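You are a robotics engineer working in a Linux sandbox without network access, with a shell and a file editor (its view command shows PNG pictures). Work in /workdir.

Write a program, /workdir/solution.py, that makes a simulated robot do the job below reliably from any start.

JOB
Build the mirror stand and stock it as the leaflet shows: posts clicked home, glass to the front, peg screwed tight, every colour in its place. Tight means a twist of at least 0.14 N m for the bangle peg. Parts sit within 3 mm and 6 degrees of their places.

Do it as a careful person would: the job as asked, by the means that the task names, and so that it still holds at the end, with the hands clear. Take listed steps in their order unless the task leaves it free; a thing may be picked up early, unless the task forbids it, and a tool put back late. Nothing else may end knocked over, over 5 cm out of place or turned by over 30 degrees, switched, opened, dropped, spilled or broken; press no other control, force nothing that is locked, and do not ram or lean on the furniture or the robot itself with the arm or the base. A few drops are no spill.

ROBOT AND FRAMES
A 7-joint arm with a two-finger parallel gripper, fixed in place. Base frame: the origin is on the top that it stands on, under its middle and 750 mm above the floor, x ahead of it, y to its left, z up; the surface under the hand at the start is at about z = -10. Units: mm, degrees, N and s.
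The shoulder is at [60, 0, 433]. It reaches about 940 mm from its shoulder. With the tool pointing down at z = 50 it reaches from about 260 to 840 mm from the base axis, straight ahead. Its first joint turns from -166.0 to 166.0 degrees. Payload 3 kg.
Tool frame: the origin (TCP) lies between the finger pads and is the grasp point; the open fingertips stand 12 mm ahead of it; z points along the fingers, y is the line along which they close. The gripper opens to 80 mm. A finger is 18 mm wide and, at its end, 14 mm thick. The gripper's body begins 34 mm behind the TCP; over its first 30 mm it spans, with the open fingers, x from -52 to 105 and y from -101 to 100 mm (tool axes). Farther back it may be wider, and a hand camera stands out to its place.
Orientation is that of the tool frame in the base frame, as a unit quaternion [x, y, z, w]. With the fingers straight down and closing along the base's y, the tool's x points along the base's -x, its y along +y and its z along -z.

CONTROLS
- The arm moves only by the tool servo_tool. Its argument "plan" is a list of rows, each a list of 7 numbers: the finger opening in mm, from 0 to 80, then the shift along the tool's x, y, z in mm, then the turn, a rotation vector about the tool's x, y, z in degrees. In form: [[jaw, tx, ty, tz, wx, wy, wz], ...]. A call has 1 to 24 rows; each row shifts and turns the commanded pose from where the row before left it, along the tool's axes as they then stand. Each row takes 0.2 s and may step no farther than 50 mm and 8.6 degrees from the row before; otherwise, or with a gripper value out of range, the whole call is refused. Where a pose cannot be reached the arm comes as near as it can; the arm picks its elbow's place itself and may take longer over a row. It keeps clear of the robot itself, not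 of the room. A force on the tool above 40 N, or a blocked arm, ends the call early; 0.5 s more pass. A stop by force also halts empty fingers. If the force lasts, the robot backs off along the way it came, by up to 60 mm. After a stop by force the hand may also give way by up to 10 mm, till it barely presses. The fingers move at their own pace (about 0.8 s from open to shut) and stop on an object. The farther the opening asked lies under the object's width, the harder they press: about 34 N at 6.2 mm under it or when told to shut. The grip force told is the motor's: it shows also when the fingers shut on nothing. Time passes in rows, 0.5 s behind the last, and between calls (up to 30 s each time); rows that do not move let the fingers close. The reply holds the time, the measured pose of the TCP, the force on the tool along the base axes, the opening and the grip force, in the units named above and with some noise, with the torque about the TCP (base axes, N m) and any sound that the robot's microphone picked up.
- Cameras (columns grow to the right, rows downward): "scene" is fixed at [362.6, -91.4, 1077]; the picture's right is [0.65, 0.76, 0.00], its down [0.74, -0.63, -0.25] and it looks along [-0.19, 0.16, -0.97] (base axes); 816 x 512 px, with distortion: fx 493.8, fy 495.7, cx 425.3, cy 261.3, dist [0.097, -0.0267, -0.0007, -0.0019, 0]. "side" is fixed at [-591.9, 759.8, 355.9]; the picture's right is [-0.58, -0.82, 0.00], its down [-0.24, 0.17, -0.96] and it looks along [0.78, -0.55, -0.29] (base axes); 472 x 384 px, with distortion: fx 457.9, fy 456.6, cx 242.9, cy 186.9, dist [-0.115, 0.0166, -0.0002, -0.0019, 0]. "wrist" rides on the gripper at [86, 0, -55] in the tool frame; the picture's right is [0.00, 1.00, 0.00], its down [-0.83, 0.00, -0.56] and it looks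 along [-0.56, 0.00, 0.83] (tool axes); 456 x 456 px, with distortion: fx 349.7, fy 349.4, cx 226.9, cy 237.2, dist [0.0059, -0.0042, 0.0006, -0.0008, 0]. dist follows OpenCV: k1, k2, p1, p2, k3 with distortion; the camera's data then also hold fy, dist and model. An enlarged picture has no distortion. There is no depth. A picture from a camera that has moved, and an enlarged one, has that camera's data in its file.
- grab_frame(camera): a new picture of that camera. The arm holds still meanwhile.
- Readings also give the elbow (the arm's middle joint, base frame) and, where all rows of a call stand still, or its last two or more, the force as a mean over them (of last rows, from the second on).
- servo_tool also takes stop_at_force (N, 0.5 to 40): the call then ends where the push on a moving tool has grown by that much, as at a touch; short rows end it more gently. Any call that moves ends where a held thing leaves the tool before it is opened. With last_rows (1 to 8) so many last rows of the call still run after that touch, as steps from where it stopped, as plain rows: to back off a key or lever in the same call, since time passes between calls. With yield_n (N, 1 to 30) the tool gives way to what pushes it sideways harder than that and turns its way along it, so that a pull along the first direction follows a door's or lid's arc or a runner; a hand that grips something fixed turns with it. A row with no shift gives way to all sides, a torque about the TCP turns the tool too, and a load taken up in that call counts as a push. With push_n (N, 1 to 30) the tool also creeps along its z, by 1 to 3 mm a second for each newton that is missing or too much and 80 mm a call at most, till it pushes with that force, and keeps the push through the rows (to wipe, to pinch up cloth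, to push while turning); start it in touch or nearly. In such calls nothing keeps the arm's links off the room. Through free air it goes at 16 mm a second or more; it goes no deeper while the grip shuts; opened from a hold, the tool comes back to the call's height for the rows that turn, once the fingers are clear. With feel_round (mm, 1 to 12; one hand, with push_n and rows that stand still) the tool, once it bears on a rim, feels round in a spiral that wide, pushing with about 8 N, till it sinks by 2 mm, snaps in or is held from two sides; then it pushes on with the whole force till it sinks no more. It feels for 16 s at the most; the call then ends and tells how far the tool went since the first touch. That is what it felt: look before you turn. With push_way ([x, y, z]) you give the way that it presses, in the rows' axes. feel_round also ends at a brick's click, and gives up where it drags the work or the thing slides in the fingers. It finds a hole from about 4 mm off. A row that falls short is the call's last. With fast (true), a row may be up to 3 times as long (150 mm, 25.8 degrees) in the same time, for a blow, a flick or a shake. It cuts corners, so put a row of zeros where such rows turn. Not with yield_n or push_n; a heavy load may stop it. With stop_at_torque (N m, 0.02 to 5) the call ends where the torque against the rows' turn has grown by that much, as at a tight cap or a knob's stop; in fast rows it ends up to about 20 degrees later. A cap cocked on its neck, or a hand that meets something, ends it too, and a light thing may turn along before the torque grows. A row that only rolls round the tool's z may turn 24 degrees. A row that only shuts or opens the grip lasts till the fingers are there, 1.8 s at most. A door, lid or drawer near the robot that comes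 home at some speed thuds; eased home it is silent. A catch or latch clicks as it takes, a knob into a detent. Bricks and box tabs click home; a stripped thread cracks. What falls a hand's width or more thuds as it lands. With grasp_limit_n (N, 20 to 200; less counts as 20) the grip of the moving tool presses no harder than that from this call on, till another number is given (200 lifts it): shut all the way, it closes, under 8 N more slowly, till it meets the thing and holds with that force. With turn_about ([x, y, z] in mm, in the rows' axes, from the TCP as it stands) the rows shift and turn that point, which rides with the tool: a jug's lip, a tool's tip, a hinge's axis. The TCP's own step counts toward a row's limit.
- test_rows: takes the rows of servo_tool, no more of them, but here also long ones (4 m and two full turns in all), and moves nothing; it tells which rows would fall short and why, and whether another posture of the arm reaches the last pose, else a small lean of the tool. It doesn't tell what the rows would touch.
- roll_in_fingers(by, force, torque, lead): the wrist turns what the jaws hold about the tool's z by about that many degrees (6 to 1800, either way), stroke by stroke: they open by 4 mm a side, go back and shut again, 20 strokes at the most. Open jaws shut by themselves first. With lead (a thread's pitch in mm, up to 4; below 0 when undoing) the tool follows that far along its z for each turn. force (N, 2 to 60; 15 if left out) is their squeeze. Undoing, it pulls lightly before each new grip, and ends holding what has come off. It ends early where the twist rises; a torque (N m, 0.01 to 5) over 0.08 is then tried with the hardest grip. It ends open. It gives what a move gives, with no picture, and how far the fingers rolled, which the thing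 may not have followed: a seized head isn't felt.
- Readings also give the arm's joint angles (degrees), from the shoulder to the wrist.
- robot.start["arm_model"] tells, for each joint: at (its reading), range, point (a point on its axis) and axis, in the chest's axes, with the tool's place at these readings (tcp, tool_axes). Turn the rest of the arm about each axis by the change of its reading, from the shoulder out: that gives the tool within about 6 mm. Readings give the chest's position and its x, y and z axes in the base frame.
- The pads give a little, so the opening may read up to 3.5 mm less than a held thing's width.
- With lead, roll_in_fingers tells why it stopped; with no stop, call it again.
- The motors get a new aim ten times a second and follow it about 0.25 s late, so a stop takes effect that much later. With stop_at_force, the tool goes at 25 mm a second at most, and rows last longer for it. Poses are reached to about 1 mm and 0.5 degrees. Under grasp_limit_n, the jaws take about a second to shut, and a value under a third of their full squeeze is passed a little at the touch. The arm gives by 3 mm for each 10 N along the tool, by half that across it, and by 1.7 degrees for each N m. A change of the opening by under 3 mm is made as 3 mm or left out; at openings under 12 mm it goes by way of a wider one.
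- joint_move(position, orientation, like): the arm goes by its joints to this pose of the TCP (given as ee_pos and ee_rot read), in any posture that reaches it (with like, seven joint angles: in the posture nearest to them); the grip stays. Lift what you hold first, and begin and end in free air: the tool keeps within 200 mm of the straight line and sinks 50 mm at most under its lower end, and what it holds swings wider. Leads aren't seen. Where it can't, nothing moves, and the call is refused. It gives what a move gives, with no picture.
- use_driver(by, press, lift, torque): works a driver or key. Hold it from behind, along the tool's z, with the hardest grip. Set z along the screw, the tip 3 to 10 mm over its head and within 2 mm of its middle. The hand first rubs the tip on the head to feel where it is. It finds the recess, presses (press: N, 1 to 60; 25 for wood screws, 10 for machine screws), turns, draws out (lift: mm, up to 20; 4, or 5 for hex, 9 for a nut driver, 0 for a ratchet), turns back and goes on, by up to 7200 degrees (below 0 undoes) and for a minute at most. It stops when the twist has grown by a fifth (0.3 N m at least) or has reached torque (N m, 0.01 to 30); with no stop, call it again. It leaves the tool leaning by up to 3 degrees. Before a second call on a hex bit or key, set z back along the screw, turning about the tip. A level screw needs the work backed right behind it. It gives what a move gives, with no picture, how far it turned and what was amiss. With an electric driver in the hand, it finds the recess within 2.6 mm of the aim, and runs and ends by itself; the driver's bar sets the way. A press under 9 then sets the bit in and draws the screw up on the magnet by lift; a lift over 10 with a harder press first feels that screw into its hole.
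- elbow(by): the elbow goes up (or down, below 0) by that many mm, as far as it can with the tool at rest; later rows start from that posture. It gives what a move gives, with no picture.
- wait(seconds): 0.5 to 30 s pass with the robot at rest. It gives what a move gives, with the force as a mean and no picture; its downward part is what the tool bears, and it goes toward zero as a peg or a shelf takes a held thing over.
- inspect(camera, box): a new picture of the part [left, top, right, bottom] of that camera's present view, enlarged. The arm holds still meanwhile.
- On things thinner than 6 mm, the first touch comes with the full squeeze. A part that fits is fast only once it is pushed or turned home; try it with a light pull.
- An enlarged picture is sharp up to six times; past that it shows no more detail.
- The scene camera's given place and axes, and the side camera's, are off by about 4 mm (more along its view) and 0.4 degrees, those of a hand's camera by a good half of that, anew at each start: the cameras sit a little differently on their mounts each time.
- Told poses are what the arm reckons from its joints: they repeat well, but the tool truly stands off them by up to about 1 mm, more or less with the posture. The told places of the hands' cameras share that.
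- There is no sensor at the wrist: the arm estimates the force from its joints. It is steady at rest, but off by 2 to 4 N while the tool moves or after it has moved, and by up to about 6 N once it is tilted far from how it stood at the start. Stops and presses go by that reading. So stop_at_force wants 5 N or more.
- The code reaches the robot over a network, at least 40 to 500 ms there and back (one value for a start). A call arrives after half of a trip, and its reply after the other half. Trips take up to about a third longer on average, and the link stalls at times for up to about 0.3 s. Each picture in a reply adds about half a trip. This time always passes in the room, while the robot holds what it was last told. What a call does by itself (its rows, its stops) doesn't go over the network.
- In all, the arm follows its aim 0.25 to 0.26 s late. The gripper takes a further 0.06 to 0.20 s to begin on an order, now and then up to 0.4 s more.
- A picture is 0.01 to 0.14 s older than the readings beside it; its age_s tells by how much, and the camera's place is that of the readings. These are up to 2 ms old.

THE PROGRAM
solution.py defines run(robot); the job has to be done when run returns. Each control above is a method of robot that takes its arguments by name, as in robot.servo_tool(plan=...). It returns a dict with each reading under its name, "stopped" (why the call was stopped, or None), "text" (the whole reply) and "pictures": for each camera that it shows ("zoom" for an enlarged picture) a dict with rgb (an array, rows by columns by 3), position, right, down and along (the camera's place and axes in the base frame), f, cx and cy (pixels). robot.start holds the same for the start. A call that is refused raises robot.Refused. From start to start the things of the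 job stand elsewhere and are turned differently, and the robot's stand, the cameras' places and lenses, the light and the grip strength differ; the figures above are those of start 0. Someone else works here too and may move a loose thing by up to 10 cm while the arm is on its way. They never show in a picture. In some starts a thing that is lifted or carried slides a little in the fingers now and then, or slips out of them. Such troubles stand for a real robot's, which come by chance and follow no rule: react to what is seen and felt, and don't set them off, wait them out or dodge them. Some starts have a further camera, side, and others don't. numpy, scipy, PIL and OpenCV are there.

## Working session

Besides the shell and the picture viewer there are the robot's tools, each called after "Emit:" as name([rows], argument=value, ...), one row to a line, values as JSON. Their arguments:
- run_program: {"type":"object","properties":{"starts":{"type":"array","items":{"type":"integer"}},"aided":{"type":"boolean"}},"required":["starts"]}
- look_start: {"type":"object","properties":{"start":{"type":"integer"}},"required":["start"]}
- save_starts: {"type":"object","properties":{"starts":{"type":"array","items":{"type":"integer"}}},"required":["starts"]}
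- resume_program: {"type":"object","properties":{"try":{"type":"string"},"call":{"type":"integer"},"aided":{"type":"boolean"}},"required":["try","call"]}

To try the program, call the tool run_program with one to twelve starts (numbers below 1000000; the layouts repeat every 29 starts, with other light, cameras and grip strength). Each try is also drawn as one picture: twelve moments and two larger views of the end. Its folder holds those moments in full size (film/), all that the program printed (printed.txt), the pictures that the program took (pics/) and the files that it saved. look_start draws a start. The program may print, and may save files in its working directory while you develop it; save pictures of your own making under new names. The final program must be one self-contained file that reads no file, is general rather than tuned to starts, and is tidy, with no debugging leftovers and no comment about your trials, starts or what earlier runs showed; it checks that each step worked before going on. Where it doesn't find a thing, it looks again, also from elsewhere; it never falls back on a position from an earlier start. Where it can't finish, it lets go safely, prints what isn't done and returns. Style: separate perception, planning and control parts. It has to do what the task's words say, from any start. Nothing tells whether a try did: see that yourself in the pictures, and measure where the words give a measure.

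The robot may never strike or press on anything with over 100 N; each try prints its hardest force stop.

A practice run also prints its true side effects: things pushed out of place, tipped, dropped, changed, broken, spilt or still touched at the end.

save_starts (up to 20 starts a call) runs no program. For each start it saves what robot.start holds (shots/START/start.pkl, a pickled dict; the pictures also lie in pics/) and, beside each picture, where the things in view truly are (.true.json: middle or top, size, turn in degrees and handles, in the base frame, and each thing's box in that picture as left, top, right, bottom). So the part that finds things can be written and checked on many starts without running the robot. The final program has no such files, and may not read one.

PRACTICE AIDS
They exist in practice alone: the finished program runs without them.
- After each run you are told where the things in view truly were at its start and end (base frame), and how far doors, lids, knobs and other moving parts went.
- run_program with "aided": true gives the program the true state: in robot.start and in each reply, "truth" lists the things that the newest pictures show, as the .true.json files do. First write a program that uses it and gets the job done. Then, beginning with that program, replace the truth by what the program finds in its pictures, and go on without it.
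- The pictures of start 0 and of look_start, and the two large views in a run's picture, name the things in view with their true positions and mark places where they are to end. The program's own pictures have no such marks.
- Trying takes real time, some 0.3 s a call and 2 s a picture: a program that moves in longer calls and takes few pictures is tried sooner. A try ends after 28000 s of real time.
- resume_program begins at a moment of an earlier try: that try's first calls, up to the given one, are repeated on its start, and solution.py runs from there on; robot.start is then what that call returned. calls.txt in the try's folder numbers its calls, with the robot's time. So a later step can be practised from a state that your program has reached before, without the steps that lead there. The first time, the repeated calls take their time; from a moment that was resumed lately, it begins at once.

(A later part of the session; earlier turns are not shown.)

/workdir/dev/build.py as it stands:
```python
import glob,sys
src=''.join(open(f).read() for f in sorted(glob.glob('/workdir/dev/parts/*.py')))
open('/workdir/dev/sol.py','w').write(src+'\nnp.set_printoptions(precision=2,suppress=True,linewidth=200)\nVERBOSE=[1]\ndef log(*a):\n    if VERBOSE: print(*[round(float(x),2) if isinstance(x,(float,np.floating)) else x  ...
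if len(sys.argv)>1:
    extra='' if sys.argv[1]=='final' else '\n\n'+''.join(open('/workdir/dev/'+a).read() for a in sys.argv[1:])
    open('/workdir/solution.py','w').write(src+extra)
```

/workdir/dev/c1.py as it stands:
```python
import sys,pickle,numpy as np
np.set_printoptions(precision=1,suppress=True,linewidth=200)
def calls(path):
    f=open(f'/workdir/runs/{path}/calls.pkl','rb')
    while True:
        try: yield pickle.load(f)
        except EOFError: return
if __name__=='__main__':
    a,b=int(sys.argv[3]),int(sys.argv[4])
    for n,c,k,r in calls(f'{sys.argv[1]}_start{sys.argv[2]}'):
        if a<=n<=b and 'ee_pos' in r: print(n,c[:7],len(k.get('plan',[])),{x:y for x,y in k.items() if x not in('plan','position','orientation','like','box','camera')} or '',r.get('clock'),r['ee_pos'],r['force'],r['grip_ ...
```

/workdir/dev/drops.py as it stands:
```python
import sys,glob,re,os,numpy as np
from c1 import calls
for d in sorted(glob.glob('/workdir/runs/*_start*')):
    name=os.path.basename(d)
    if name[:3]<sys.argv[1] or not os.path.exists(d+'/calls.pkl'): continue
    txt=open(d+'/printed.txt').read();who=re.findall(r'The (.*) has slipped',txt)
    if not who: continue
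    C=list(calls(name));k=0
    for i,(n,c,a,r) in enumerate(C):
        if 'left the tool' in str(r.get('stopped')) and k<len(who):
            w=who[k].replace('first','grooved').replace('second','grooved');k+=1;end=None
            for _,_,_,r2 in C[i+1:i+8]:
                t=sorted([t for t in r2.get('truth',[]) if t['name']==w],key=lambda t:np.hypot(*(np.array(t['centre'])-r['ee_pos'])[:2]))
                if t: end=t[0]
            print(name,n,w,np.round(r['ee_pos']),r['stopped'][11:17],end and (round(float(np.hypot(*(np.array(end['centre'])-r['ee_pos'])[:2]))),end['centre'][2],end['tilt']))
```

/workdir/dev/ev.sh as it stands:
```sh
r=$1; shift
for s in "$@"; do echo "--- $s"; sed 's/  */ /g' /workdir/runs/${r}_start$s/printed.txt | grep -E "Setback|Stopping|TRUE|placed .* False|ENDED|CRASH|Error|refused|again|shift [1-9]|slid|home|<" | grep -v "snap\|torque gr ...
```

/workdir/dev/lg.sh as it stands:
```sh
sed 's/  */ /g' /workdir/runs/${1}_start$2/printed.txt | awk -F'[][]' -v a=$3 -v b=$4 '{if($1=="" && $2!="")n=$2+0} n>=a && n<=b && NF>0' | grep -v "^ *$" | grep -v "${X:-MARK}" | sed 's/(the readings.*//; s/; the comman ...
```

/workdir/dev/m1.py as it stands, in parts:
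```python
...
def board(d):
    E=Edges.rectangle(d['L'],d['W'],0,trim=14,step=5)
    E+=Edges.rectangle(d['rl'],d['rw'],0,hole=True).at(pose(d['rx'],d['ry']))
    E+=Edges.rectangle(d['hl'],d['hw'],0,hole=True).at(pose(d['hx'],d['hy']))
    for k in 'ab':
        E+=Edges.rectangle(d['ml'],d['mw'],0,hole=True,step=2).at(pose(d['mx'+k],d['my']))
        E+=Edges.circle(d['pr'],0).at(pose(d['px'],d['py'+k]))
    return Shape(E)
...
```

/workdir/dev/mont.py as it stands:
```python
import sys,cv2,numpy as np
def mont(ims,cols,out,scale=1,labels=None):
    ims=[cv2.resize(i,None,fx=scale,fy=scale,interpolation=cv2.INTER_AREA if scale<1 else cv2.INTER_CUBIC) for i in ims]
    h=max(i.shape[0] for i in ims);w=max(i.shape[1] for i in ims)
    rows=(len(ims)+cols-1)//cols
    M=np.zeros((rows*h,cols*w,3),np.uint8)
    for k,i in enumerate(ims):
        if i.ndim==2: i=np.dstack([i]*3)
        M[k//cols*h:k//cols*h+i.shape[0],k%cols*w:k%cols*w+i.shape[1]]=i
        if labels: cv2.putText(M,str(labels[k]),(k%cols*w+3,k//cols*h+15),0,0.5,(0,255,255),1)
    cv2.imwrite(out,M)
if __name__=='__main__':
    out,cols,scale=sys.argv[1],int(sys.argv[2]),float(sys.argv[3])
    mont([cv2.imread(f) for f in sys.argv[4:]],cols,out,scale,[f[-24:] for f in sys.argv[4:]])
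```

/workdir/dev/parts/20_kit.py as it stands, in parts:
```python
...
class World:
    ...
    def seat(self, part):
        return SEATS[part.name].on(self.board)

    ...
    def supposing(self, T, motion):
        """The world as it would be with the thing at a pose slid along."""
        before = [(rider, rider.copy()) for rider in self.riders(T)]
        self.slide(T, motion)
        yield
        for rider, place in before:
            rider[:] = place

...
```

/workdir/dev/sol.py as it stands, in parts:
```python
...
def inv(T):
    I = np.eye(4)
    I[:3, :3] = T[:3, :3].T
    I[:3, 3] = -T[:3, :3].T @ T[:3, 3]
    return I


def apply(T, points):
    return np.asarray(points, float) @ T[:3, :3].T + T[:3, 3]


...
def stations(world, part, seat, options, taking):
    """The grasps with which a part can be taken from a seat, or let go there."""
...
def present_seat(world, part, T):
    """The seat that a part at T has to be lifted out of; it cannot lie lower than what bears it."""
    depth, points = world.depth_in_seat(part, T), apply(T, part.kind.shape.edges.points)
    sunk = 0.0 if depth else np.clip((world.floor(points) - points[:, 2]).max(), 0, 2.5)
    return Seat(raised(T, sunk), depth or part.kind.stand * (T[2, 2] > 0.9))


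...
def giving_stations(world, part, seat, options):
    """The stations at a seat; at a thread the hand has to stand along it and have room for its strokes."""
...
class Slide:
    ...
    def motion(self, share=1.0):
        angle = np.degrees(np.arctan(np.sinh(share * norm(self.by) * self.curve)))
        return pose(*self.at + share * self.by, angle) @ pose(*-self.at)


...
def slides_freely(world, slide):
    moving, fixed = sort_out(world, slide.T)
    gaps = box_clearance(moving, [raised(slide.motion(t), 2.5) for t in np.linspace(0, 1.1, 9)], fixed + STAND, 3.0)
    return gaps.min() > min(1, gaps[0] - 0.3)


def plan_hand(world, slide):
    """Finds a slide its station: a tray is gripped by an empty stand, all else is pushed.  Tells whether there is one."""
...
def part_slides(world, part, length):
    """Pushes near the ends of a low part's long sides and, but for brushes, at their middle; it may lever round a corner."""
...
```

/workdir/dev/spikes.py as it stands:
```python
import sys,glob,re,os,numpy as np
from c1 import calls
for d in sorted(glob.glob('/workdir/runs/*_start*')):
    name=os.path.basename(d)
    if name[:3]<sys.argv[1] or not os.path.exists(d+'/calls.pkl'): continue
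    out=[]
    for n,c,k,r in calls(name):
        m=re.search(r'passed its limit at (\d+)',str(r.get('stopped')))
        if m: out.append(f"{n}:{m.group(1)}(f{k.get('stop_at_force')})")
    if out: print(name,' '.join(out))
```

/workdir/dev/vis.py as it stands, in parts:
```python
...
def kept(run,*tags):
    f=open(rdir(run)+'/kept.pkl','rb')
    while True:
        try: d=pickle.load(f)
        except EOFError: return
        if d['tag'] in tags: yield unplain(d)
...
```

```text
                                                                                                                                                                                                                                                                                                                                                                                                                                                                                                                                                                                                                                                                                                                                                                                                                                                                                                                                                                                                                                                                                                                                                                                                                                                                                                                                                                                                                                                                                                                                                                                                                                                                                                                                                                                                                                                                                                                                                                                      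                                                                                                                                                                                                                                                                                                                                                                                                                                                                                                                                                                                             
open: [] 1141 s

start 202: the program ran to its end; ended at 1123 s after 668 calls; force stops 0; side effects: none; picture: runs/048_start202/film.png
truly, at the start (base frame, mm): mirror middle [64.0, 497.0, 67.0], turned -44.0 degrees; top rail middle [-64.0, 363.0, 19.0], turned -44.0 degrees; bangle middle [570.0, 26.0, 13.0], turned 172.0 degrees; lipstick rack middle [374.0, -36.0, 19.0], turned -47.0 degrees; brush holder middle [238.0, -95.0, 22.0], turned -175.0 degrees; red lipstick middle [450.0, -17.0, 41.0], turned 60.0 degrees; pink lipstick middle [425.0, 7.0, 41.0], turned -128.0 degrees; orange lipstick middle [471.0, -78.0, 41.0], turned 13.0 degrees; purple lipstick middle [538.0, -58.0, 41.0], turned 29.0 degrees; teal nail polish middle [450.0, 84.0, 38.0], turned 164.0 degrees; yellow nail polish middle [473.0, 36.0, 38.0], turned -47.0 degrees; black powder brush middle [514.0, 121.0, 17.0], turned -140.0 degrees; white blusher brush middle [517.0, 84.0, 67.0], turned -47.0 degrees; grooved post middle [-48.0, 466.0, 79.0], turned -44.0 degrees; grooved post middle [-5.0, 424.0, 79.0], turned -44.0 degrees; bangle peg middle [46.0, 376.0, 31.0], turned 136.0 degrees
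truly, at the end (base frame, mm): mirror middle [316.0, 291.0, 83.0], turned -45.0 degrees; top rail middle [317.0, 291.0, 152.0], turned 135.0 degrees; bangle middle [347.0, 146.0, 29.0], turned 97.0 degrees; lipstick rack middle [230.0, 250.0, 23.0], turned 135.0 degrees; brush holder middle [167.0, 332.0, 32.0], turned 135.0 degrees; red lipstick middle [195.0, 285.0, 49.0], turned 135.0 degrees; pink lipstick middle [218.0, 261.0, 49.0], turned -135.0 degrees; orange lipstick middle [241.0, 238.0, 49.0], turned 45.0 degrees; purple lipstick middle [265.0, 214.0, 49.0], turned 45.0 degrees; teal nail polish middle [287.0, 175.0, 42.0], turned 104.0 degrees; yellow nail polish middle [321.0, 208.0, 42.0], turned -93.0 degrees; black powder brush middle [181.0, 346.0, 75.0], turned 11.0 degrees; white blusher brush middle [153.0, 318.0, 75.0], turned -180.0 degrees; grooved post middle [378.0, 229.0, 84.0], turned -46.0 degrees; grooved post middle [254.0, 354.0, 84.0], turned -45.0 degrees; bangle peg middle [348.0, 146.0, 47.0], turned 76.0 degrees
                                                                                                                                                                                                                                                                                                                                                                                                                                                                                                                                                                                                                                                                                                                                                                                                                                                                                                                                                                                                                                                                                                                                                                                                                                                                                                                                                                                  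                                                                                                                                                                                                                                                                                                                                                                                                                                                                                                                                                                                                                                                                                                                                                                                                                                                                                                                                                                                                                                                                                                                                                                                                 
open: [] 1266 s

start 203: the program ran to its end; ended at 1352 s after 728 calls; force stops 0; side effects: none; picture: runs/048_start203/film.png
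truly, at the start (base frame, mm): mirror middle [65.0, 486.0, 62.0], turned -62.0 degrees; top rail middle [-98.0, 400.0, 14.0], turned -62.0 degrees; bangle middle [523.0, -54.0, 8.0], turned -51.0 degrees; lipstick rack middle [325.0, -93.0, 14.0], turned -51.0 degrees; brush holder middle [227.0, -199.0, 17.0], turned 37.0 degrees; red lipstick middle [441.0, -16.0, 36.0], turned -85.0 degrees; pink lipstick middle [436.0, 123.0, 30.0], turned 117.0 degrees; orange lipstick middle [354.0, 3.0, 36.0], turned 160.0 degrees; purple lipstick middle [384.0, -64.0, 36.0], turned -104.0 degrees; teal nail polish middle [392.0, 19.0, 33.0], turned -51.0 degrees; yellow nail polish middle [431.0, -129.0, 33.0], turned 7.0 degrees; black powder brush middle [442.0, 60.0, 62.0], turned -51.0 degrees; white blusher brush middle [477.0, 18.0, 62.0], turned -51.0 degrees; grooved post middle [-52.0, 492.0, 74.0], turned -62.0 degrees; grooved post middle [-23.0, 440.0, 74.0], turned -62.0 degrees; bangle peg middle [9.0, 378.0, 26.0], turned 118.0 degrees
truly, at the end (base frame, mm): mirror middle [296.0, 256.0, 78.0], turned -51.0 degrees; top rail middle [296.0, 255.0, 147.0], turned -51.0 degrees; bangle middle [313.0, 108.0, 24.0], turned 137.0 degrees; lipstick rack middle [206.0, 223.0, 18.0], turned -51.0 degrees; brush holder middle [152.0, 312.0, 27.0], turned 129.0 degrees; red lipstick middle [175.0, 262.0, 44.0], turned 39.0 degrees; pink lipstick middle [196.0, 236.0, 44.0], turned -51.0 degrees; orange lipstick middle [217.0, 211.0, 44.0], turned -141.0 degrees; purple lipstick middle [238.0, 185.0, 44.0], turned -141.0 degrees; teal nail polish middle [255.0, 142.0, 37.0], turned 16.0 degrees; yellow nail polish middle [292.0, 172.0, 37.0], turned -59.0 degrees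; black powder brush middle [168.0, 325.0, 70.0], turned 100.0 degrees; white blusher brush middle [137.0, 300.0, 70.0], turned -51.0 degrees; grooved post middle [241.0, 323.0, 79.0], turned -51.0 degrees; grooved post middle [351.0, 186.0, 79.0], turned -52.0 degrees; bangle peg middle [312.0, 107.0, 42.0], turned 139.0 degrees
                                                                                                                                                                                                                                                                                                                                                                                                                                                                                                                                                                                                                                                                                                                                                                                                                                                                                                                                                                                                                                                                                                                                                                                                                                                                                                                                                                                                                                                                                                                                                                                                                                                                                                                                                                                                                                                                                                                                                                                                                                                                                                                                                    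                                                                                                                                                                                                                                                                                                                                                                                                                               
open: [] 1494 s

start 204: the program ran to its end; ended at 1116 s after 700 calls; force stops 0; side effects: none; picture: runs/048_start204/film.png
truly, at the start (base frame, mm): mirror middle [41.0, 478.0, 67.0], turned -59.0 degrees; top rail middle [-117.0, 382.0, 19.0], turned -59.0 degrees; bangle middle [573.0, -45.0, 13.0], turned -115.0 degrees; lipstick rack middle [362.0, -98.0, 19.0], turned -48.0 degrees; brush holder middle [347.0, -201.0, 21.0], turned -54.0 degrees; red lipstick middle [446.0, -74.0, 41.0], turned 57.0 degrees; pink lipstick middle [368.0, -12.0, 41.0], turned -48.0 degrees; orange lipstick middle [462.0, -141.0, 41.0], turned 15.0 degrees; purple lipstick middle [435.0, 36.0, 41.0], turned 133.0 degrees; teal nail polish middle [419.0, -9.0, 38.0], turned -51.0 degrees; yellow nail polish middle [462.0, -27.0, 38.0], turned -48.0 degrees; black powder brush middle [515.0, -122.0, 17.0], turned -120.0 degrees; white blusher brush middle [507.0, 20.0, 66.0], turned -48.0 degrees; grooved post middle [-76.0, 478.0, 79.0], turned -59.0 degrees; grooved post middle [-45.0, 426.0, 79.0], turned -59.0 degrees; bangle peg middle [-8.0, 367.0, 31.0], turned 121.0 degrees
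truly, at the end (base frame, mm): mirror middle [290.0, 266.0, 83.0], turned -47.0 degrees; top rail middle [290.0, 265.0, 152.0], turned 133.0 degrees; bangle middle [316.0, 120.0, 29.0], turned -103.0 degrees; lipstick rack middle [202.0, 228.0, 23.0], turned -47.0 degrees; brush holder middle [142.0, 312.0, 31.0], turned 133.0 degrees; red lipstick middle [169.0, 265.0, 49.0], turned 43.0 degrees; pink lipstick middle [191.0, 240.0, 49.0], turned -47.0 degrees; orange lipstick middle [213.0, 216.0, 49.0], turned 43.0 degrees; purple lipstick middle [236.0, 192.0, 49.0], turned 43.0 degrees; teal nail polish middle [258.0, 150.0, 42.0], turned -143.0 degrees; yellow nail polish middle [292.0, 183.0, 42.0], turned -51.0 degrees; black powder brush middle [157.0, 326.0, 74.0], turned 88.0 degrees; white blusher brush middle [128.0, 298.0, 74.0], turned 163.0 degrees; grooved post middle [350.0, 201.0, 83.0], turned -47.0 degrees; grooved post middle [230.0, 330.0, 83.0], turned -47.0 degrees; bangle peg middle [317.0, 120.0, 47.0], turned -149.0 degrees
                                                                                                                                                                                                                                                                                                                                                                                                                                                                                                                                                                                                                                                                                                                                                                                                                                                                                                                                                                                                                                                                                                                                                                                                                                                                                                                                                                                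                                                                                                                                                                                                                                                                                                                                                                                                                                                                                                                                                                                                                                                                                                                                                                                                                                                                                                                                                                                                                                                                                                                                                                                                   
open: [] 1277 s
```

```bash
cd /workdir/dev; W=170 bash ev.sh 048 125 | grep -v refused | head -60; python3 drops.py 048; python3 spikes.py 048
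```

```text
--- 125
[71] TRUE SLIDE grooved post [ 2.36 -0.13 16.83]
[71] < servo_tool {} stopped in row 1: the held thing left the tool
Setback: the hand is empty
[95] pressed home 0.51
[111] < servo_tool {} stopped in row 20: the held thing left the tool
Setback: the arm was stopped on its way
Setback: there is no way to move the second post
Setback: there is no way to move the second post
Stopping: there is no way to move the second post
048_start125 71 grooved post [ 441. -316.  160.] row 1: (1, 79.0, 0)
048_start125 111 grooved post [ 622. -280.  187.] row 20 (98, 4.0, 90)
048_start203 198 top rail [-73. 419.  92.] row 4: (10, 12.0, 3)
```

```bash
cd /workdir/dev; for s in 101 139 154 159 183 188 200 201 202 203 204; do echo "--- $s"; grep -h "Setback\|slipped\|hidden\|off the path\|TRUE MOVE\|pressed home\|== slide" ../runs/048_start$s/printed.txt | grep -v "has shifted" | sed 's/  */ /g' | cut -c1-130 | head -14; done
```

```text
--- 101
[138] pressed home 0.54
[139] == slide [ 3.48 323.96 -3.72] [-65. 112.58 0. ]
[150] TRUE MOVE top rail [9.0, 233.0, 10.0] [-9.0, 263.0, 10.0] 0 tcp [-72.4, 348.7, 15.8]
[150] TRUE MOVE bangle peg [74.0, 321.0, 22.0] [57.0, 351.0, 22.0] 0 tcp [-72.4, 348.7, 15.8]
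[151] TRUE MOVE top rail [-9.0, 263.0, 10.0] [-27.0, 296.0, 10.0] 0 tcp [-90.4, 380.6, 16.2]
[151] TRUE MOVE bangle peg [57.0, 351.0, 22.0] [39.0, 383.0, 22.0] 0 tcp [-90.4, 380.6, 16.2]
[152] TRUE MOVE top rail [-27.0, 296.0, 10.0] [-44.0, 328.0, 10.0] 0 tcp [-107.1, 413.2, 16.5]
[152] TRUE MOVE bangle peg [39.0, 383.0, 22.0] [23.0, 415.0, 22.0] 0 tcp [-107.1, 413.2, 16.5]
[153] TRUE MOVE top rail [-44.0, 328.0, 10.0] [-54.0, 345.0, 11.0] 0 tcp [-117.6, 430.3, 17.1]
[153] TRUE MOVE bangle peg [23.0, 415.0, 22.0] [12.0, 433.0, 22.0] 0 tcp [-117.6, 430.3, 17.1]
[335] TRUE MOVE bangle [744.0, 435.0, 4.0] [667.0, 399.0, 4.0] 0 tcp [754.5, 365.4, 49.4]
Setback: the bangle is not where it was
--- 139
[182] pressed home 0.7
--- 154
--- 159
[135] == slide [ 4.45 323.25 5.04] [-65. 112.58 0. ]
[145] TRUE MOVE top rail [9.0, 233.0, 19.0] [-9.0, 264.0, 19.0] 0 tcp [-72.2, 348.5, 24.1]
[145] TRUE MOVE bangle peg [75.0, 321.0, 31.0] [57.0, 352.0, 31.0] 0 tcp [-72.2, 348.5, 24.1]
[146] TRUE MOVE top rail [-9.0, 264.0, 19.0] [-26.0, 296.0, 20.0] 0 tcp [-89.1, 380.4, 25.4]
[146] TRUE MOVE bangle peg [57.0, 352.0, 31.0] [40.0, 383.0, 32.0] 0 tcp [-89.1, 380.4, 25.4]
[147] TRUE MOVE top rail [-26.0, 296.0, 20.0] [-43.0, 328.0, 21.0] 0 tcp [-106.1, 412.6, 26.5]
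[147] TRUE MOVE bangle peg [40.0, 383.0, 32.0] [23.0, 415.0, 33.0] 0 tcp [-106.1, 412.6, 26.5]
[148] TRUE MOVE top rail [-43.0, 328.0, 21.0] [-54.0, 347.0, 21.0] 0 tcp [-117.4, 431.6, 26.9]
[148] TRUE MOVE bangle peg [23.0, 415.0, 33.0] [12.0, 435.0, 33.0] 0 tcp [-117.4, 431.6, 26.9]
--- 183
--- 188
[79] off the path [ 66.8 -1.1 42.2 167.3 3.5 13.5 -76.8]
Setback: the arm does not reach there
[161] pressed home 1.1
[162] == slide [ 4.02 322.82 -0.74] [-65. 112.58 0. ]
[173] TRUE MOVE top rail [9.0, 232.0, 13.0] [-9.0, 264.0, 14.0] 0 tcp [-72.5, 347.7, 19.3]
[173] TRUE MOVE bangle peg [75.0, 320.0, 25.0] [58.0, 351.0, 26.0] 0 tcp [-72.5, 347.7, 19.3]
[174] TRUE MOVE top rail [-9.0, 264.0, 14.0] [-26.0, 296.0, 14.0] 0 tcp [-89.8, 379.9, 19.4]
[174] TRUE MOVE bangle peg [58.0, 351.0, 26.0] [40.0, 383.0, 26.0] 0 tcp [-89.8, 379.9, 19.4]
[175] TRUE MOVE top rail [-26.0, 296.0, 14.0] [-44.0, 327.0, 16.0] 0 tcp [-107.4, 411.1, 21.0]
[175] TRUE MOVE bangle peg [40.0, 383.0, 26.0] [23.0, 415.0, 29.0] 0 tcp [-107.4, 411.1, 21.0]
[176] TRUE MOVE top rail [-44.0, 327.0, 16.0] [-54.0, 347.0, 16.0] 0 tcp [-117.8, 430.9, 21.3]
[176] TRUE MOVE bangle peg [23.0, 415.0, 29.0] [12.0, 434.0, 29.0] 0 tcp [-117.8, 430.9, 21.3]
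[177] TRUE MOVE bangle peg [12.0, 434.0, 29.0] [13.0, 435.0, 25.0] 0 tcp [-117.7, 430.9, 21.2]
[324] TRUE MOVE brush holder [618.0, 155.0, 15.0] [552.0, 176.0, 15.0] 0 tcp [618.2, 155.5, 92.2]
--- 200
[127] TRUE MOVE bangle peg [264.0, 282.0, 21.0] [260.0, 284.0, 21.0] 90 tcp [258.0, 337.3, 126.0]
[204] pressed home 0.82
[422] off the path [ 14. 12.2 -4.7 169.3 -31. -1.7 -135.8]
--- 201
--- 202
[175] pressed home 0.78
[580] == slide [466.07 7.52 5.8 ] [ 16.09 -13.5 0. ]
[591] TRUE MOVE black powder brush [514.0, 121.0, 17.0] [530.0, 108.0, 17.0] 85 tcp [534.0, 70.8, 32.5]
--- 203
[182] pressed home 0.78
Setback: the arm was stopped on its way
The top rail has slipped out of the hand.
--- 204
[55] off the path [ 66.5 -0.9 -10.8 166. 4.4 34.8 -161.5]
[56] off the path [ 64.2 -0.4 -12.8 168.5 5.4 31.7 -176.8]
[57] off the path [ 64.2 -0.4 -12.7 168.5 5.4 31.7 -176.7]
[58] off the path [ 64.2 -0.4 -12.7 168.5 5.4 31.7 -176.7]
[59] off the path [ 64.2 -0.4 -12.7 168.5 5.4 31.7 -176.7]
Setback: the arm does not reach there
[199] pressed home 1.02
[229] off the path [ 41.9 -0.1 29.9 162.9 2.1 17.1 -7.1]
[448] pressed home 0.93
[524] off the path [ 15.7 1. 4.6 170.8 103.8 42.6 -168.4]
```

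```bash
cd /workdir/dev; W=220 bash lg.sh 048 204 46 62 | head -30;  W=220 bash lg.sh 048 188 70 83 | head -20; W=200 bash lg.sh 048 125 96 125 | head -30
```

```text
[50] by joints [111.72 -7.64 -8.51 138.83 0. 67.69 3.46] [108.1 -7.6 -4.9 138.8 0.2 67.8 3.2]
[51] tray 0.59
[51] spot first post 0.76 [-75.94 478.26 78.33 -0. -0. 1. ]
[51] spot second post 0.74 [-44.65 427.12 78.34 0. -0. 1. ]
[51] spot mirror 0.61 [ 40.71 478.8 66.07 -0. -0.01 1. ]
[51] spot top rail 0.79 [-117.27 383.12 17.94 0.02 0.02 1. ]
[51] spot bangle peg 0.83 [ -8.45 367.47 30.45 0. 0. 1. ]
[51] spot brush holder 0.68 [ 346.94 -200.43 20.53 0. 0. 1. ]
[51] spot lipstick rack 0.82 [361.56 -96.91 18.13 0. 0. 1. ]
[51] spot red lipstick 0.66 [446.83 -73.28 40.23 0. 0. 1. ]
[51] spot pink lipstick 0.69 [367.79 -10.52 40.36 0. -0. 1. ]
[51] spot orange lipstick 0.67 [ 462.21 -139.72 40.47 0. -0. 1. ]
[51] spot purple lipstick 0.68 [435.97 36.83 40.34 -0. -0. 1. ]
[51] spot teal nail polish 0.71 [419.6 -8.86 37.27 0. -0. 1. ]
[51] spot yellow nail polish 0.69 [462.43 -26.55 37.17 0. -0. 1. ]
[51] spot bangle 0.64 [573.41 -45.01 12.44 -0. 0. 1. ]
[51] spot black powder brush 0.71 [ 515.46 -121.77 15.73 -0.87 0.49 0.09]
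[51] spot white blusher brush 0.7 [508.04 20.86 65.59 -0.01 -0.01 1. ]
[55] off the path [ 66.5 -0.9 -10.8 166. 4.4 34.8 -161.5]
[56] off the path [ 64.2 -0.4 -12.8 168.5 5.4 31.7 -176.8]
[57] off the path [ 64.2 -0.4 -12.7 168.5 5.4 31.7 -176.7]
[58] off the path [ 64.2 -0.4 -12.7 168.5 5.4 31.7 -176.7]
[59] off the path [ 64.2 -0.4 -12.7 168.5 5.4 31.7 -176.7]
[59] by joints [ 44.19 21.99 5.66 163.56 0.48 14.42 -173.95] [ 64.2 -0.4 -12.7 168.5 5.4 31.7 -176.7]
Setback: the arm does not reach there
[70] < servo_tool {'heard': 'snap'} 
[70] pressed [0.05 0.05 1.42] [ 0.4 -0.5 -0.3] snap
[73] board 0.88 [0.36 0.26 0. ] -0.09
[74] check first post 0.75 0.75 [0.17 0.01 0.16] [ 0. -0.49 -0.38]
[74] placed first post True 0.49 0.62
[74] == second post 0.9 0.06 lean 0.0 [ 0. 0. 125.] h 0.0 [ 70.3 19.82 24.86 158.06 -65.09 8.93 -23.75] [ 63.68 23.48 -0. 143.38 0. 13.14 -117.91]
[77] refused [ 41.83 -0.46 67.84 167.28 2.31 12.84 -75. ] [ 40.7 -6.5 67.9 166.5 21.2 16.9 -94.1] it found no way there; nothing moved
[77] refused [ 41.44 -1.78 68.54 167.23 7.49 13.47 -79.72] [ 40.7 -6.5 67.9 166.5 21.2 16.9 -94.1] it found no way there; nothing moved
[78] refused [ 41.44 -1.78 68.54 167.23 7.49 13.47 -79.72] [ 37.8 -4. 72.6 167. 15.4 14.7 -87. ] it found no way there; nothing moved
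[79] off the path [ 66.8 -1.1 42.2 167.3 3.5 13.5 -76.8]
[83] refused [ 41.83 -0.46 67.84 167.28 2.31 12.84 -75. ] [ 40.4 -6.2 68.1 166.6 19.8 16.6 -93. ] it found no way there; nothing moved
[83] refused [ 41.44 -1.78 68.54 167.23 7.49 13.47 -79.72] [ 40.4 -6.2 68.1 166.6 19.8 16.6 -93. ] it found no way there; nothing moved
[96] == second post 0.89 0.5 lean 22.0 [ 1.12 -0. 124.78] h 0.0 [-18.11 73.19 10.57 53.66 0. 33.7 -28. ] [-48.82 41.56 20.35 118.64 12.82 5.03 -54.39]
[101] check second post 0.85 0.55 [1.43 1.08 0.07] [ 0.04 0.06 -0.52]
[107] at grasp False [ 0.21 -0.02 0.1 ] [0.19 0.27 0.02]
[108] grip 22.1 22 40.8 [ 1.59 -3.23 0.94]
[109] carry True 0
[111] < servo_tool {} stopped in row 20: the held thing left the tool
[111] offset [-1.02 -0.63 -0.43] [-0.09 0.01 -0.07]
Setback: the arm was stopped on its way
The second post has slipped out of the hand.
```

View /workdir/runs/048_start125/film.png

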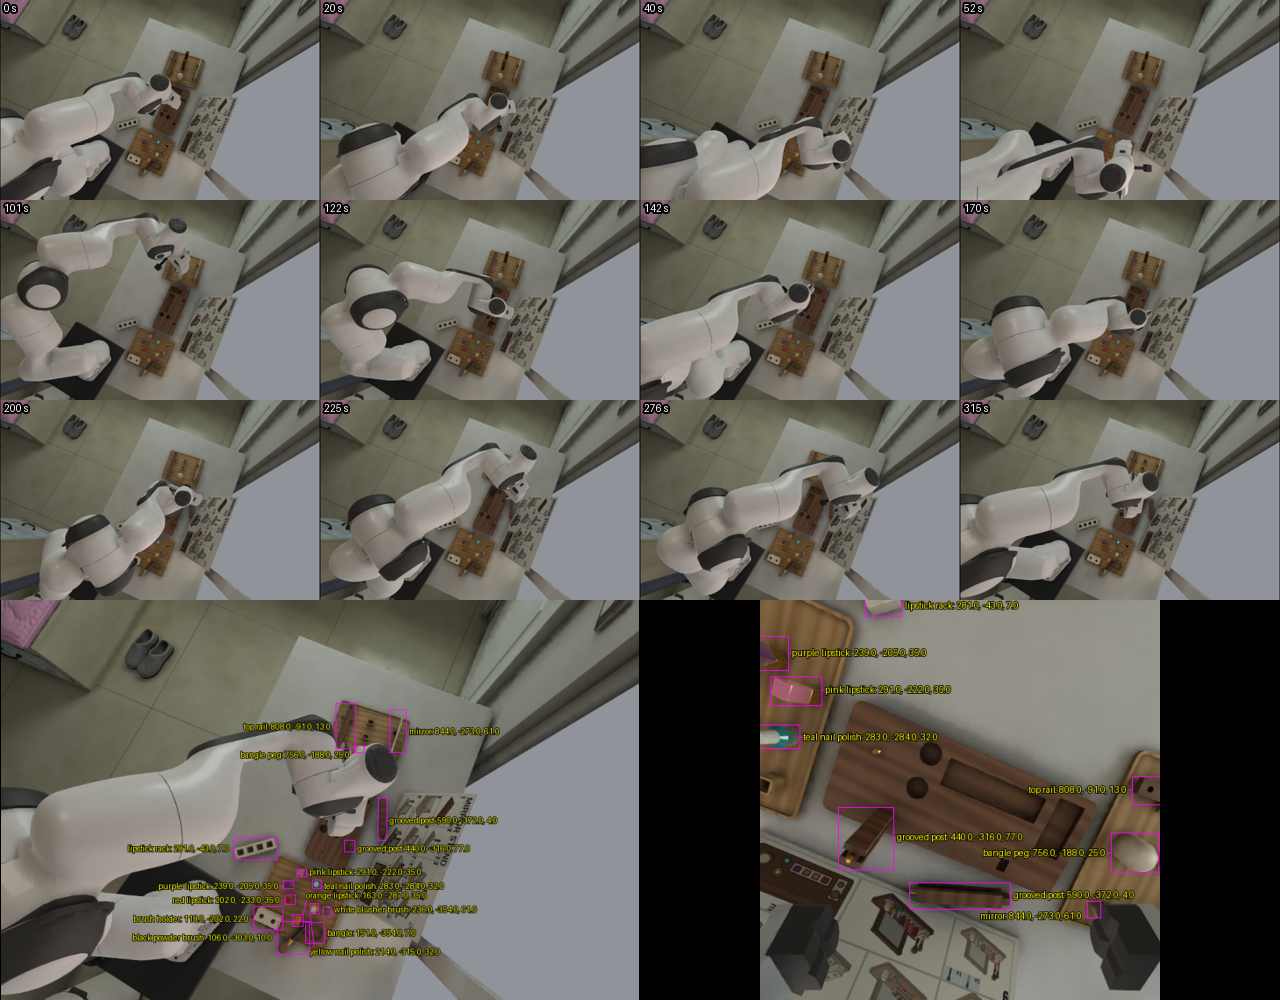

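```bash
cd /workdir/dev; cat parts/54_slide.py; cat dr.sh; cat dr.py 2>/dev/null | head -60
```

```text
TIPTOE, PLAY = 2.5, 6.0  # pushing fingertips stay this high over the floor, and start this far from the thing
SLIDE_LENGTHS = (21, 30, 45, 65, 85, 105, 130, 160)


class Slide:
    """A level shift of the thing at a pose by the fingers; pushed at a point off its middle, it trails and turns."""

    def __init__(self, T, by, at=np.zeros(3), aside=0.0, length=1.0):
        self.T, self.by, self.at = T, by, at
        self.curve = -aside / (aside ** 2 + length ** 2 / 12)
        self.opening = 0.0 if aside or length < 150 else 40.0
        self.station, self.play = None, np.zeros(3)  # where the hand starts, and how far it goes before it pushes

    def motion(self, share=1.0):
        angle = np.degrees(np.arctan(np.sinh(share * norm(self.by) * self.curve)))
        return pose(*self.at + share * self.by, angle) @ pose(*-self.at)


def tiptoes(point, opening, yaws, way=np.zeros(3)):
    """The tool poses at which the fingertips are as low as a point, and over it or, going along a way, up to it."""
    tools = []
    for grasp in grasps([(0, 0, 0, 0)], yaws, (0, 10, 20, 27, 37, 47), opening):
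        corners = finger_boxes(opening).at(grasp.T).corners()
        lowest = corners[:, 2].min()
        corners = corners[corners[:, 2] < lowest + (21 if way.any() else 0.01)]
        lead = corners[corners @ way > (corners @ way).max() - 0.5].mean(0)
        tools.append(shifted(grasp.T, point - (*lead[:2], lowest)))
    return np.array(tools)


def plan_reach(world, tools, opening, by=np.zeros(3), fixed=Boxes()):
    """The best station at one of the tool poses from which the hand can go on past fixed boxes, or None."""
    obstacles, hand = world.obstacles(), PALM + finger_boxes(opening)
    near, fixed = ((boxes + STAND).within(tools[0, :3, 3], 500) for boxes in (obstacles, fixed))
    palm = np.minimum(box_clearance(PALM, tools, near, 15.0), swept_clearance(PALM, tools, by, fixed, 15.0))
    k = np.flatnonzero(palm > 5)
    k = k[np.minimum(box_clearance(hand, tools[k], near), swept_clearance(hand, tools[k], by, fixed)) > 1.9]
    ways = free_ways(tools[k], hand, Boxes(), near + fixed.at(pose(*-by)))
    k, ways = k[~np.isnan(ways[:, 0])], ways[~np.isnan(ways[:, 0])]
    if not len(k):
        return None
    q, cost = postures_through(tools[k], (ways * BACK, by, by + ways * BACK), obstacles)
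    cost += 1.5 * ramp(palm[k], 15, 3) ** 2 + 2 * norm(tools[k, :2, 2]) + [world.mistrust(T) for T in tools[k]]
    best = cost.argmin()
    return Station(None, tools[k[best]], 0.0, opening, ways[best], q[best], cost[best]) if cost[best] < np.inf else None


def plan_press(world, point):
    """The best station at which the shut fingers are just over a point, or None."""
    return plan_reach(world, tiptoes(point + TIPTOE * UP, 0.0, ALL_ROUND), 0.0)


def sort_out(world, T):
    """The boxes that go along when the thing at a pose slides, and those that stay."""
    boxes = world.obstacles()
    with world.supposing(T, pose(0.01)):
        moves = abs(world.obstacles().T - boxes.T).max((1, 2)) > 1e-3
    return boxes[moves], boxes[~moves]


def slides_freely(world, slide):
    moving, fixed = sort_out(world, slide.T)
    gaps = box_clearance(moving, [raised(slide.motion(t), 2.5) for t in np.linspace(0, 1.1, 9)], fixed + STAND, 3.0)
    return gaps.min() > min(1, gaps[0] - 0.3)


def plan_hand(world, slide):
    """Finds a slide its station: a tray is gripped by an empty stand, all else is pushed.  Tells whether there is one."""
    (moving, fixed), way = sort_out(world, slide.T), unit(slide.by)
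    for tray, stands, width, z in ((world.parts_tray, POST_STANDS, 30, 16), (world.stock_tray, BRUSH_STANDS.values(), 22, 24)):
        if slide.T is tray:
            tools = [tray @ pose(*xy) @ g.T for xy in stands for g in grasps([(0, 0, z, 0)], QUARTERS, LEANS, width)]
            slide.station = plan_reach(world, np.array(tools), width + 12.0, slide.by, fixed)
            return slide.station is not None
    for yaws in (HALVES,) if slide.opening else (QUARTERS, ALL_ROUND):
        tools = tiptoes(slide.at - PLAY * way, slide.opening, yaw_of(pose(*way), 3) + np.array(yaws), way)
        slide.station, slide.play = plan_reach(world, tools, slide.opening, slide.by + PLAY * way, fixed), PLAY * way
        if slide.station is not None:
            return True
    return False


def plan_board_slide(world):
    """How to push the board back a little by the rack's pocket, if it is too near the robot for the hand; else None."""
    board = world.board
    if norm((board[:3, 3] - SHOULDER)[:2]) < 315 and apart(board, world.room)[0] < 5:
        for length, x in ((37, 0), (28, 0), (37, -78), (18, 0)):
            at = apply(board, (x - 5, RACK_POCKET[1] + 18, TIPTOE - POCKET_DEPTH))
            slide = Slide(board, length * board[:3, 1], at, -x, 2 * norm(np.array(BOARD_HALF)))
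            if slides_freely(world, slide) and plan_hand(world, slide):
                return slide
    return None


def tray_slides(tray, length):
    return [Slide(tray, length * pose(yaw=a)[:3, 0]) for a in range(0, 360, 20)]


def part_slides(world, part, length):
    """Pushes near the ends of a low part's long sides and, but for brushes, at their middle; it may lever round a corner."""
    corners = part.kind.shape.boxes.at(part.T).corners() - part.middle
    axis = part.T[:3, 2 if part.T[2, 2] < 0.5 else 0]
    for yaw in QUARTERS if np.ptp(corners[:, 2]) < 50 else ():
        way, across = pose(yaw=yaw + yaw_of(pose(*axis), 3))[:3, :2].T
        half = np.ptp(corners @ across) / 2
        for aside in (half - 20, 20 - half) * int(half > 55) + (0,) * (not part.kind.round or part.kind.height < 100):
            near = corners[corners @ across * aside >= 0.5 * aside ** 2]
            at = part.middle + (near @ way).min() * way + aside * across
            at[2] = world.floor(at[None] - 14 * way)[0] + TIPTOE
            slides = [Slide(part.T, length * way, at, aside, 2 * half * lever) for lever in (1, 0.7, 0.1)]
            yield next((slide for slide in slides if slides_freely(world, slide)), slides[0])


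def freeing_slides(world, part, gives, trays):
    """Slides of a part or a tray after which the hand can take the part; short ones come first."""
    def cost_after(slide, share=1.0):
        with world.supposing(slide.T, slide.motion(share)):
            if slide.T is part.T and not world.over_table([part.middle])[0]:
                return np.inf
            (cost, *_), takes = plan_transfer(world, part, part.T, None, gives)
            return min([cost] + [5 * DETOUR + take.cost for take in takes if part.T[2, 2] < 0.5])

    for length in SLIDE_LENGTHS:
        slides = sum((tray_slides(tray, length) for tray in trays), list(part_slides(world, part, length)))
        options = [(cost_after(slide), slide) for slide in slides if slides_freely(world, slide)]
        for cost, slide in sorted(options, key=first):
            if cost < np.inf and cost_after(slide, max(0.6, 1 - 12 / length)) < np.inf and plan_hand(world, slide):
                yield slide


def plan_freeing(world, part):
    """The next slide that helps the hand to get at a part; a tray may have to make way first.  None if none does."""
    gives = giving_stations(world, part, world.seat(part), part.kind.grasps)
    tray = min(world.parts_tray, world.stock_tray, key=lambda T: apart(T, part.T)[0])
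    if not gives or any(T is part.T for T in world.riders(tray)):
        return next(freeing_slides(world, part, gives, [tray]), None) if gives else None
    with world.without([tray]):
        hinders = plan_transfer(world, part, part.T, None, gives)[0][0] < np.inf
        wishes = list(itertools.islice(freeing_slides(world, part, gives, []), 6))
    for slide in freeing_slides(world, part, gives, [tray] * int(hinders)):
        return slide
    for length in SLIDE_LENGTHS:
        for slide in tray_slides(tray, length):
            with world.supposing(tray, slide.motion(1 - 8 / length)):
                helps = any(slides_freely(world, wish) for wish in wishes) and any(freeing_slides(world, part, gives, []))
            if helps and slides_freely(world, slide) and plan_hand(world, slide):
                return slide
    return None


def plan_aside(world, part, away_from):
    """How to take a part and lay it down well away from a point: (take, give, seat, part), or None."""
    kind = part.kind
    takes = stations(world, part, present_seat(world, part, part.T), kind.grasps, True)
    yaws = (0,) if kind.round and not kind.stand else range(0, 360, 60)
    rests = free_places(world, part, [pose(yaw=a) @ kind.attitudes[0] for a in yaws], part.T) if takes else []
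    rests = [rest for rest in rests if norm(apply(rest.T, kind.middle) - away_from) > 190 and rest.T[2, 3] < world.table + 20]
    for rest in rests[:18]:
        cost, take, give = cheapest_pair(takes, stations(world, part, rest, related(kind, takes), False))
        if cost < 3 * DETOUR:
            return take, give, rest, part
    return None


def plan_clearing(world, part, helps):
    """A move that takes a loose neighbour of a part out of the way, if that helps; else None."""
    points = part.kind.shape.boxes.at(part.T).corners()
    gaps = {other: other.kind.shape.boxes.at(other.T).distance(points).min()
            for other in world.parts.values() if other is not part and not other.placed and other.kind.attitudes}
    near = [other for other in sorted(gaps, key=gaps.get) if gaps[other] < 125]
    with world.without([other.T for other in near]):
        if not near or not helps():
            return None
    for other in near[::-1]:
        with world.without([kept.T for kept in near if kept is not other]):
            if helps():
                near.remove(other)
    return next(filter(None, (plan_aside(world, other, part.middle) for other in near)), None)


def plan_step(world, parts):
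    """What to do next for a step's open parts: a move (take, give, seat, part), a slide, or None.

    The first part that is easy to move goes first, else the least hard; if none can be moved, room is made.
    """
    plans = []
    for part in parts:
        plans.append((*plan_move(world, part), part))
        if plans[-1][0] < DETOUR + 1:
            break
    cost, *move = min(plans, key=first)
    ways = (lambda part: plan_clearing(world, part, lambda: plan_move(world, part)[0] < np.inf),
            lambda part: plan_freeing(world, part),
            lambda part: plan_clearing(world, part, lambda: plan_freeing(world, part)))
    return move if cost < np.inf else next(filter(None, (way(part) for way in ways for part in parts)), None)
cd /workdir/dev; python3 build.py; export OMP_NUM_THREADS=1 OPENBLAS_NUM_THREADS=1
echo "$@" | xargs -n ${N:-1} -P 2 python3 drop.py 2>&1
```

```bash
cd /workdir/dev; cat drop.py; cat > b1.py <<'EOF'
from vis import *
import time
d=list(kept('48.125','mark'))[-2];W=d['world'];p=W.parts['second post']
print(d['n'],inv(W.board)@p.T, inv(W.board)@W.leaflet)
gives=giving_stations(W,p,W.seat(p),p.kind.grasps)
for L in (21,65,105,160):
  for s in part_slides(W,p,L):
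    f=slides_freely(W,s)
    with W.supposing(s.T,s.motion()):
        n=len(stations(W,p,present_seat(W,p,p.T),p.kind.grasps,True))
    print(L,W.board[:3,:3].T@s.by,apply(inv(W.board),s.at),f,n,plan_hand(W,s))
EOF
python3 b1.py
```

```text
from plant import *
VERBOSE.clear()
import signal
def late(*a): raise TimeoutError
signal.signal(signal.SIGALRM,late)
ORDER=[n for st in STEPS for n in st]
def play(W,names,most=9):
    out=[]
    for _ in range(most+len(names)):
        parts=[W.parts[n] for n in names if not W.parts[n].placed]
        if not parts: return True,out
        t0=time.time();pl=plan_step(W,parts);dt=time.time()-t0;dt=f'({dt:.0f}s)' if dt>15 else ''
        if pl is None: return False,out+[dt]
        if isinstance(pl,Slide):
            W.slide(pl.T,pl.motion());out.append(f"{'tray' if pl.T is W.parts_tray or pl.T is W.stock_tray else type(pl).__name__}{norm(pl.by):.0f}{'t'*int(pl.curve!=0)}"+dt)
        else:
            a,b,seat,p=pl;p.T=b.tool@inv(a.grasp.T);p.T=raised(p.T,-b.height);p.placed=seat.final
            if not seat.final: out.append(('up' if p.T[2,2]>.9 else 'lay')+':'+p.name[:3]+p.name.split()[-1][:2]+dt)
            elif a.cost+b.cost>8: out.append(f'{p.name[:3]}{a.cost+b.cost:.0f}/l{a.grasp.lean:.0f}'+dt)
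    return False,out
def scenario(name,seed):
    r=np.random.default_rng(seed);s=int(r.integers(40));W=world_of(s)
    sl=plan_board_slide(W)
    if sl: W.slide(sl.T,sl.motion())
    for n in ORDER[:ORDER.index(name)]: W.parts[n].T,W.parts[n].placed=W.seat(W.parts[n]).T,True
    p=W.parts[name];c=p.middle;k=p.kind
    for i in range(2000):
        A=k.attitudes[r.integers(len(k.attitudes))] if k is POST else k.attitudes[0] if k in (RAIL,RACK,HOLDER) else k.attitudes[-1]
        T=pose(yaw=r.uniform(0,360))@A;xy=c+r.normal(0,45,3)
        T=shifted(T,(xy-apply(T,k.middle))*(1,1,0));T=raised(T,W.floor(xy[None])[0])
        if box_clearance(k.shape.boxes,raised(T,2),W.obstacles(p)+STAND)[0]>0: break
    p.T=T
    return s,W,p
if __name__=='__main__':
  for a in sys.argv[1:]:
    if ':' in a and '.' in a.split(':')[0]:
        W=list(kept(a.split(':')[0],'mark'))[-1]['world'];ok,out=play(W,next(st for st in STEPS if any(not W.parts[n].placed for n in st)));print(a,'ok' if ok else 'FAIL',*out,flush=True);continue
    if ':' not in a:
        W=world_of(a);sl=plan_board_slide(W);o=[]
        if sl: W.slide(sl.T,sl.motion(.85))
        for st in STEPS:
            ok,out=play(W,st);o+=out
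            if not ok:
                o.append('FAIL:'+st[0])
                for n in st: W.parts[n].T,W.parts[n].placed=W.seat(W.parts[n]).T,True
        print(a,*o,flush=True);continue
    n,lo,hi=a.split(':');name=[x for x in ORDER if n in x][0];o=[]
    for seed in range(int(lo),int(hi)):
        s,W,p=scenario(name,seed)
        signal.alarm(120)
        try: ok,out=play(W,next(st for st in STEPS if name in st))
        except TimeoutError: ok,out=False,['slow']
        o.append(f"{seed}{'' if ok else ' FAIL'} "+' '.join(out))
    print(name,' | '.join(o),flush=True)
170 [[  -0.32   -0.      0.95 -123.9 ]
 [   0.95    0.      0.32  104.96]
 [  -0.      1.      0.    -10.4 ]
 [   0.      0.      0.      1.  ]] [[  1.     0.03   0.02  37.22]
 [ -0.03   0.87   0.5  155.12]
 [  0.    -0.5    0.87 -21.  ]
 [  0.     0.     0.     1.  ]]
21 [19.88  6.77  0.  ] [-123.9   104.96  -18.5 ] False 0 True
21 [-6.77 19.88 -0.  ] [-101.42  101.    -18.5 ] True 0 False
21 [-6.77 19.88 -0.  ] [  0.81 135.84 -18.5 ] False 0 False
21 [-6.77 19.88 -0.  ] [-50.31 118.42 -18.5 ] False 0 True
21 [-19.88  -6.77  -0.  ] [ 16.19 152.71 -18.5 ] True 0 False
21 [  6.77 -19.88   0.  ] [ -6.29 156.67 -18.5 ] True 0 False
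21 [  6.77 -19.88   0.  ] [-108.52  121.83  -18.5 ] False 0 True
21 [  6.77 -19.88   0.  ] [-57.4  139.25 -18.5 ] True 0 False
65 [61.52 20.97  0.  ] [-123.9   104.96  -18.5 ] False 0 True
65 [-20.97  61.52  -0.  ] [-101.42  101.    -18.5 ] False 0 False
65 [-20.97  61.52  -0.  ] [  0.81 135.84 -18.5 ] False 5 False
65 [-20.97  61.52  -0.  ] [-50.31 118.42 -18.5 ] False 0 False
65 [-61.52 -20.97  -0.  ] [ 16.19 152.71 -18.5 ] True 0 False
65 [ 20.97 -61.52   0.  ] [ -6.29 156.67 -18.5 ] False 0 False
65 [ 20.97 -61.52   0.  ] [-108.52  121.83  -18.5 ] False 9 False
65 [ 20.97 -61.52   0.  ] [-57.4  139.25 -18.5 ] False 0 False
105 [99.39 33.87  0.  ] [-123.9   104.96  -18.5 ] False 0 True
105 [-33.87  99.39  -0.  ] [-101.42  101.    -18.5 ] False 0 False
105 [-33.87  99.39  -0.  ] [  0.81 135.84 -18.5 ] False 2 False
105 [-33.87  99.39  -0.  ] [-50.31 118.42 -18.5 ] False 0 False
105 [-99.39 -33.87  -0.  ] [ 16.19 152.71 -18.5 ] False 0 False
105 [ 33.87 -99.39   0.  ] [ -6.29 156.67 -18.5 ] False 0 False
105 [ 33.87 -99.39   0.  ] [-108.52  121.83  -18.5 ] False 8 False
105 [ 33.87 -99.39   0.  ] [-57.4  139.25 -18.5 ] False 0 False
160 [151.45  51.62   0.  ] [-123.9   104.96  -18.5 ] False 0 False
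160 [-51.62 151.45  -0.  ] [-101.42  101.    -18.5 ] False 0 False
160 [-51.62 151.45  -0.  ] [  0.81 135.84 -18.5 ] False 0 False
160 [-51.62 151.45  -0.  ] [-50.31 118.42 -18.5 ] False 0 False
160 [-151.45  -51.62   -0.  ] [ 16.19 152.71 -18.5 ] False 0 False
160 [  51.62 -151.45    0.  ] [ -6.29 156.67 -18.5 ] False 0 False
160 [  51.62 -151.45    0.  ] [-108.52  121.83  -18.5 ] False 0 False
160 [  51.62 -151.45    0.  ] [-57.4  139.25 -18.5 ] False 0 False
```

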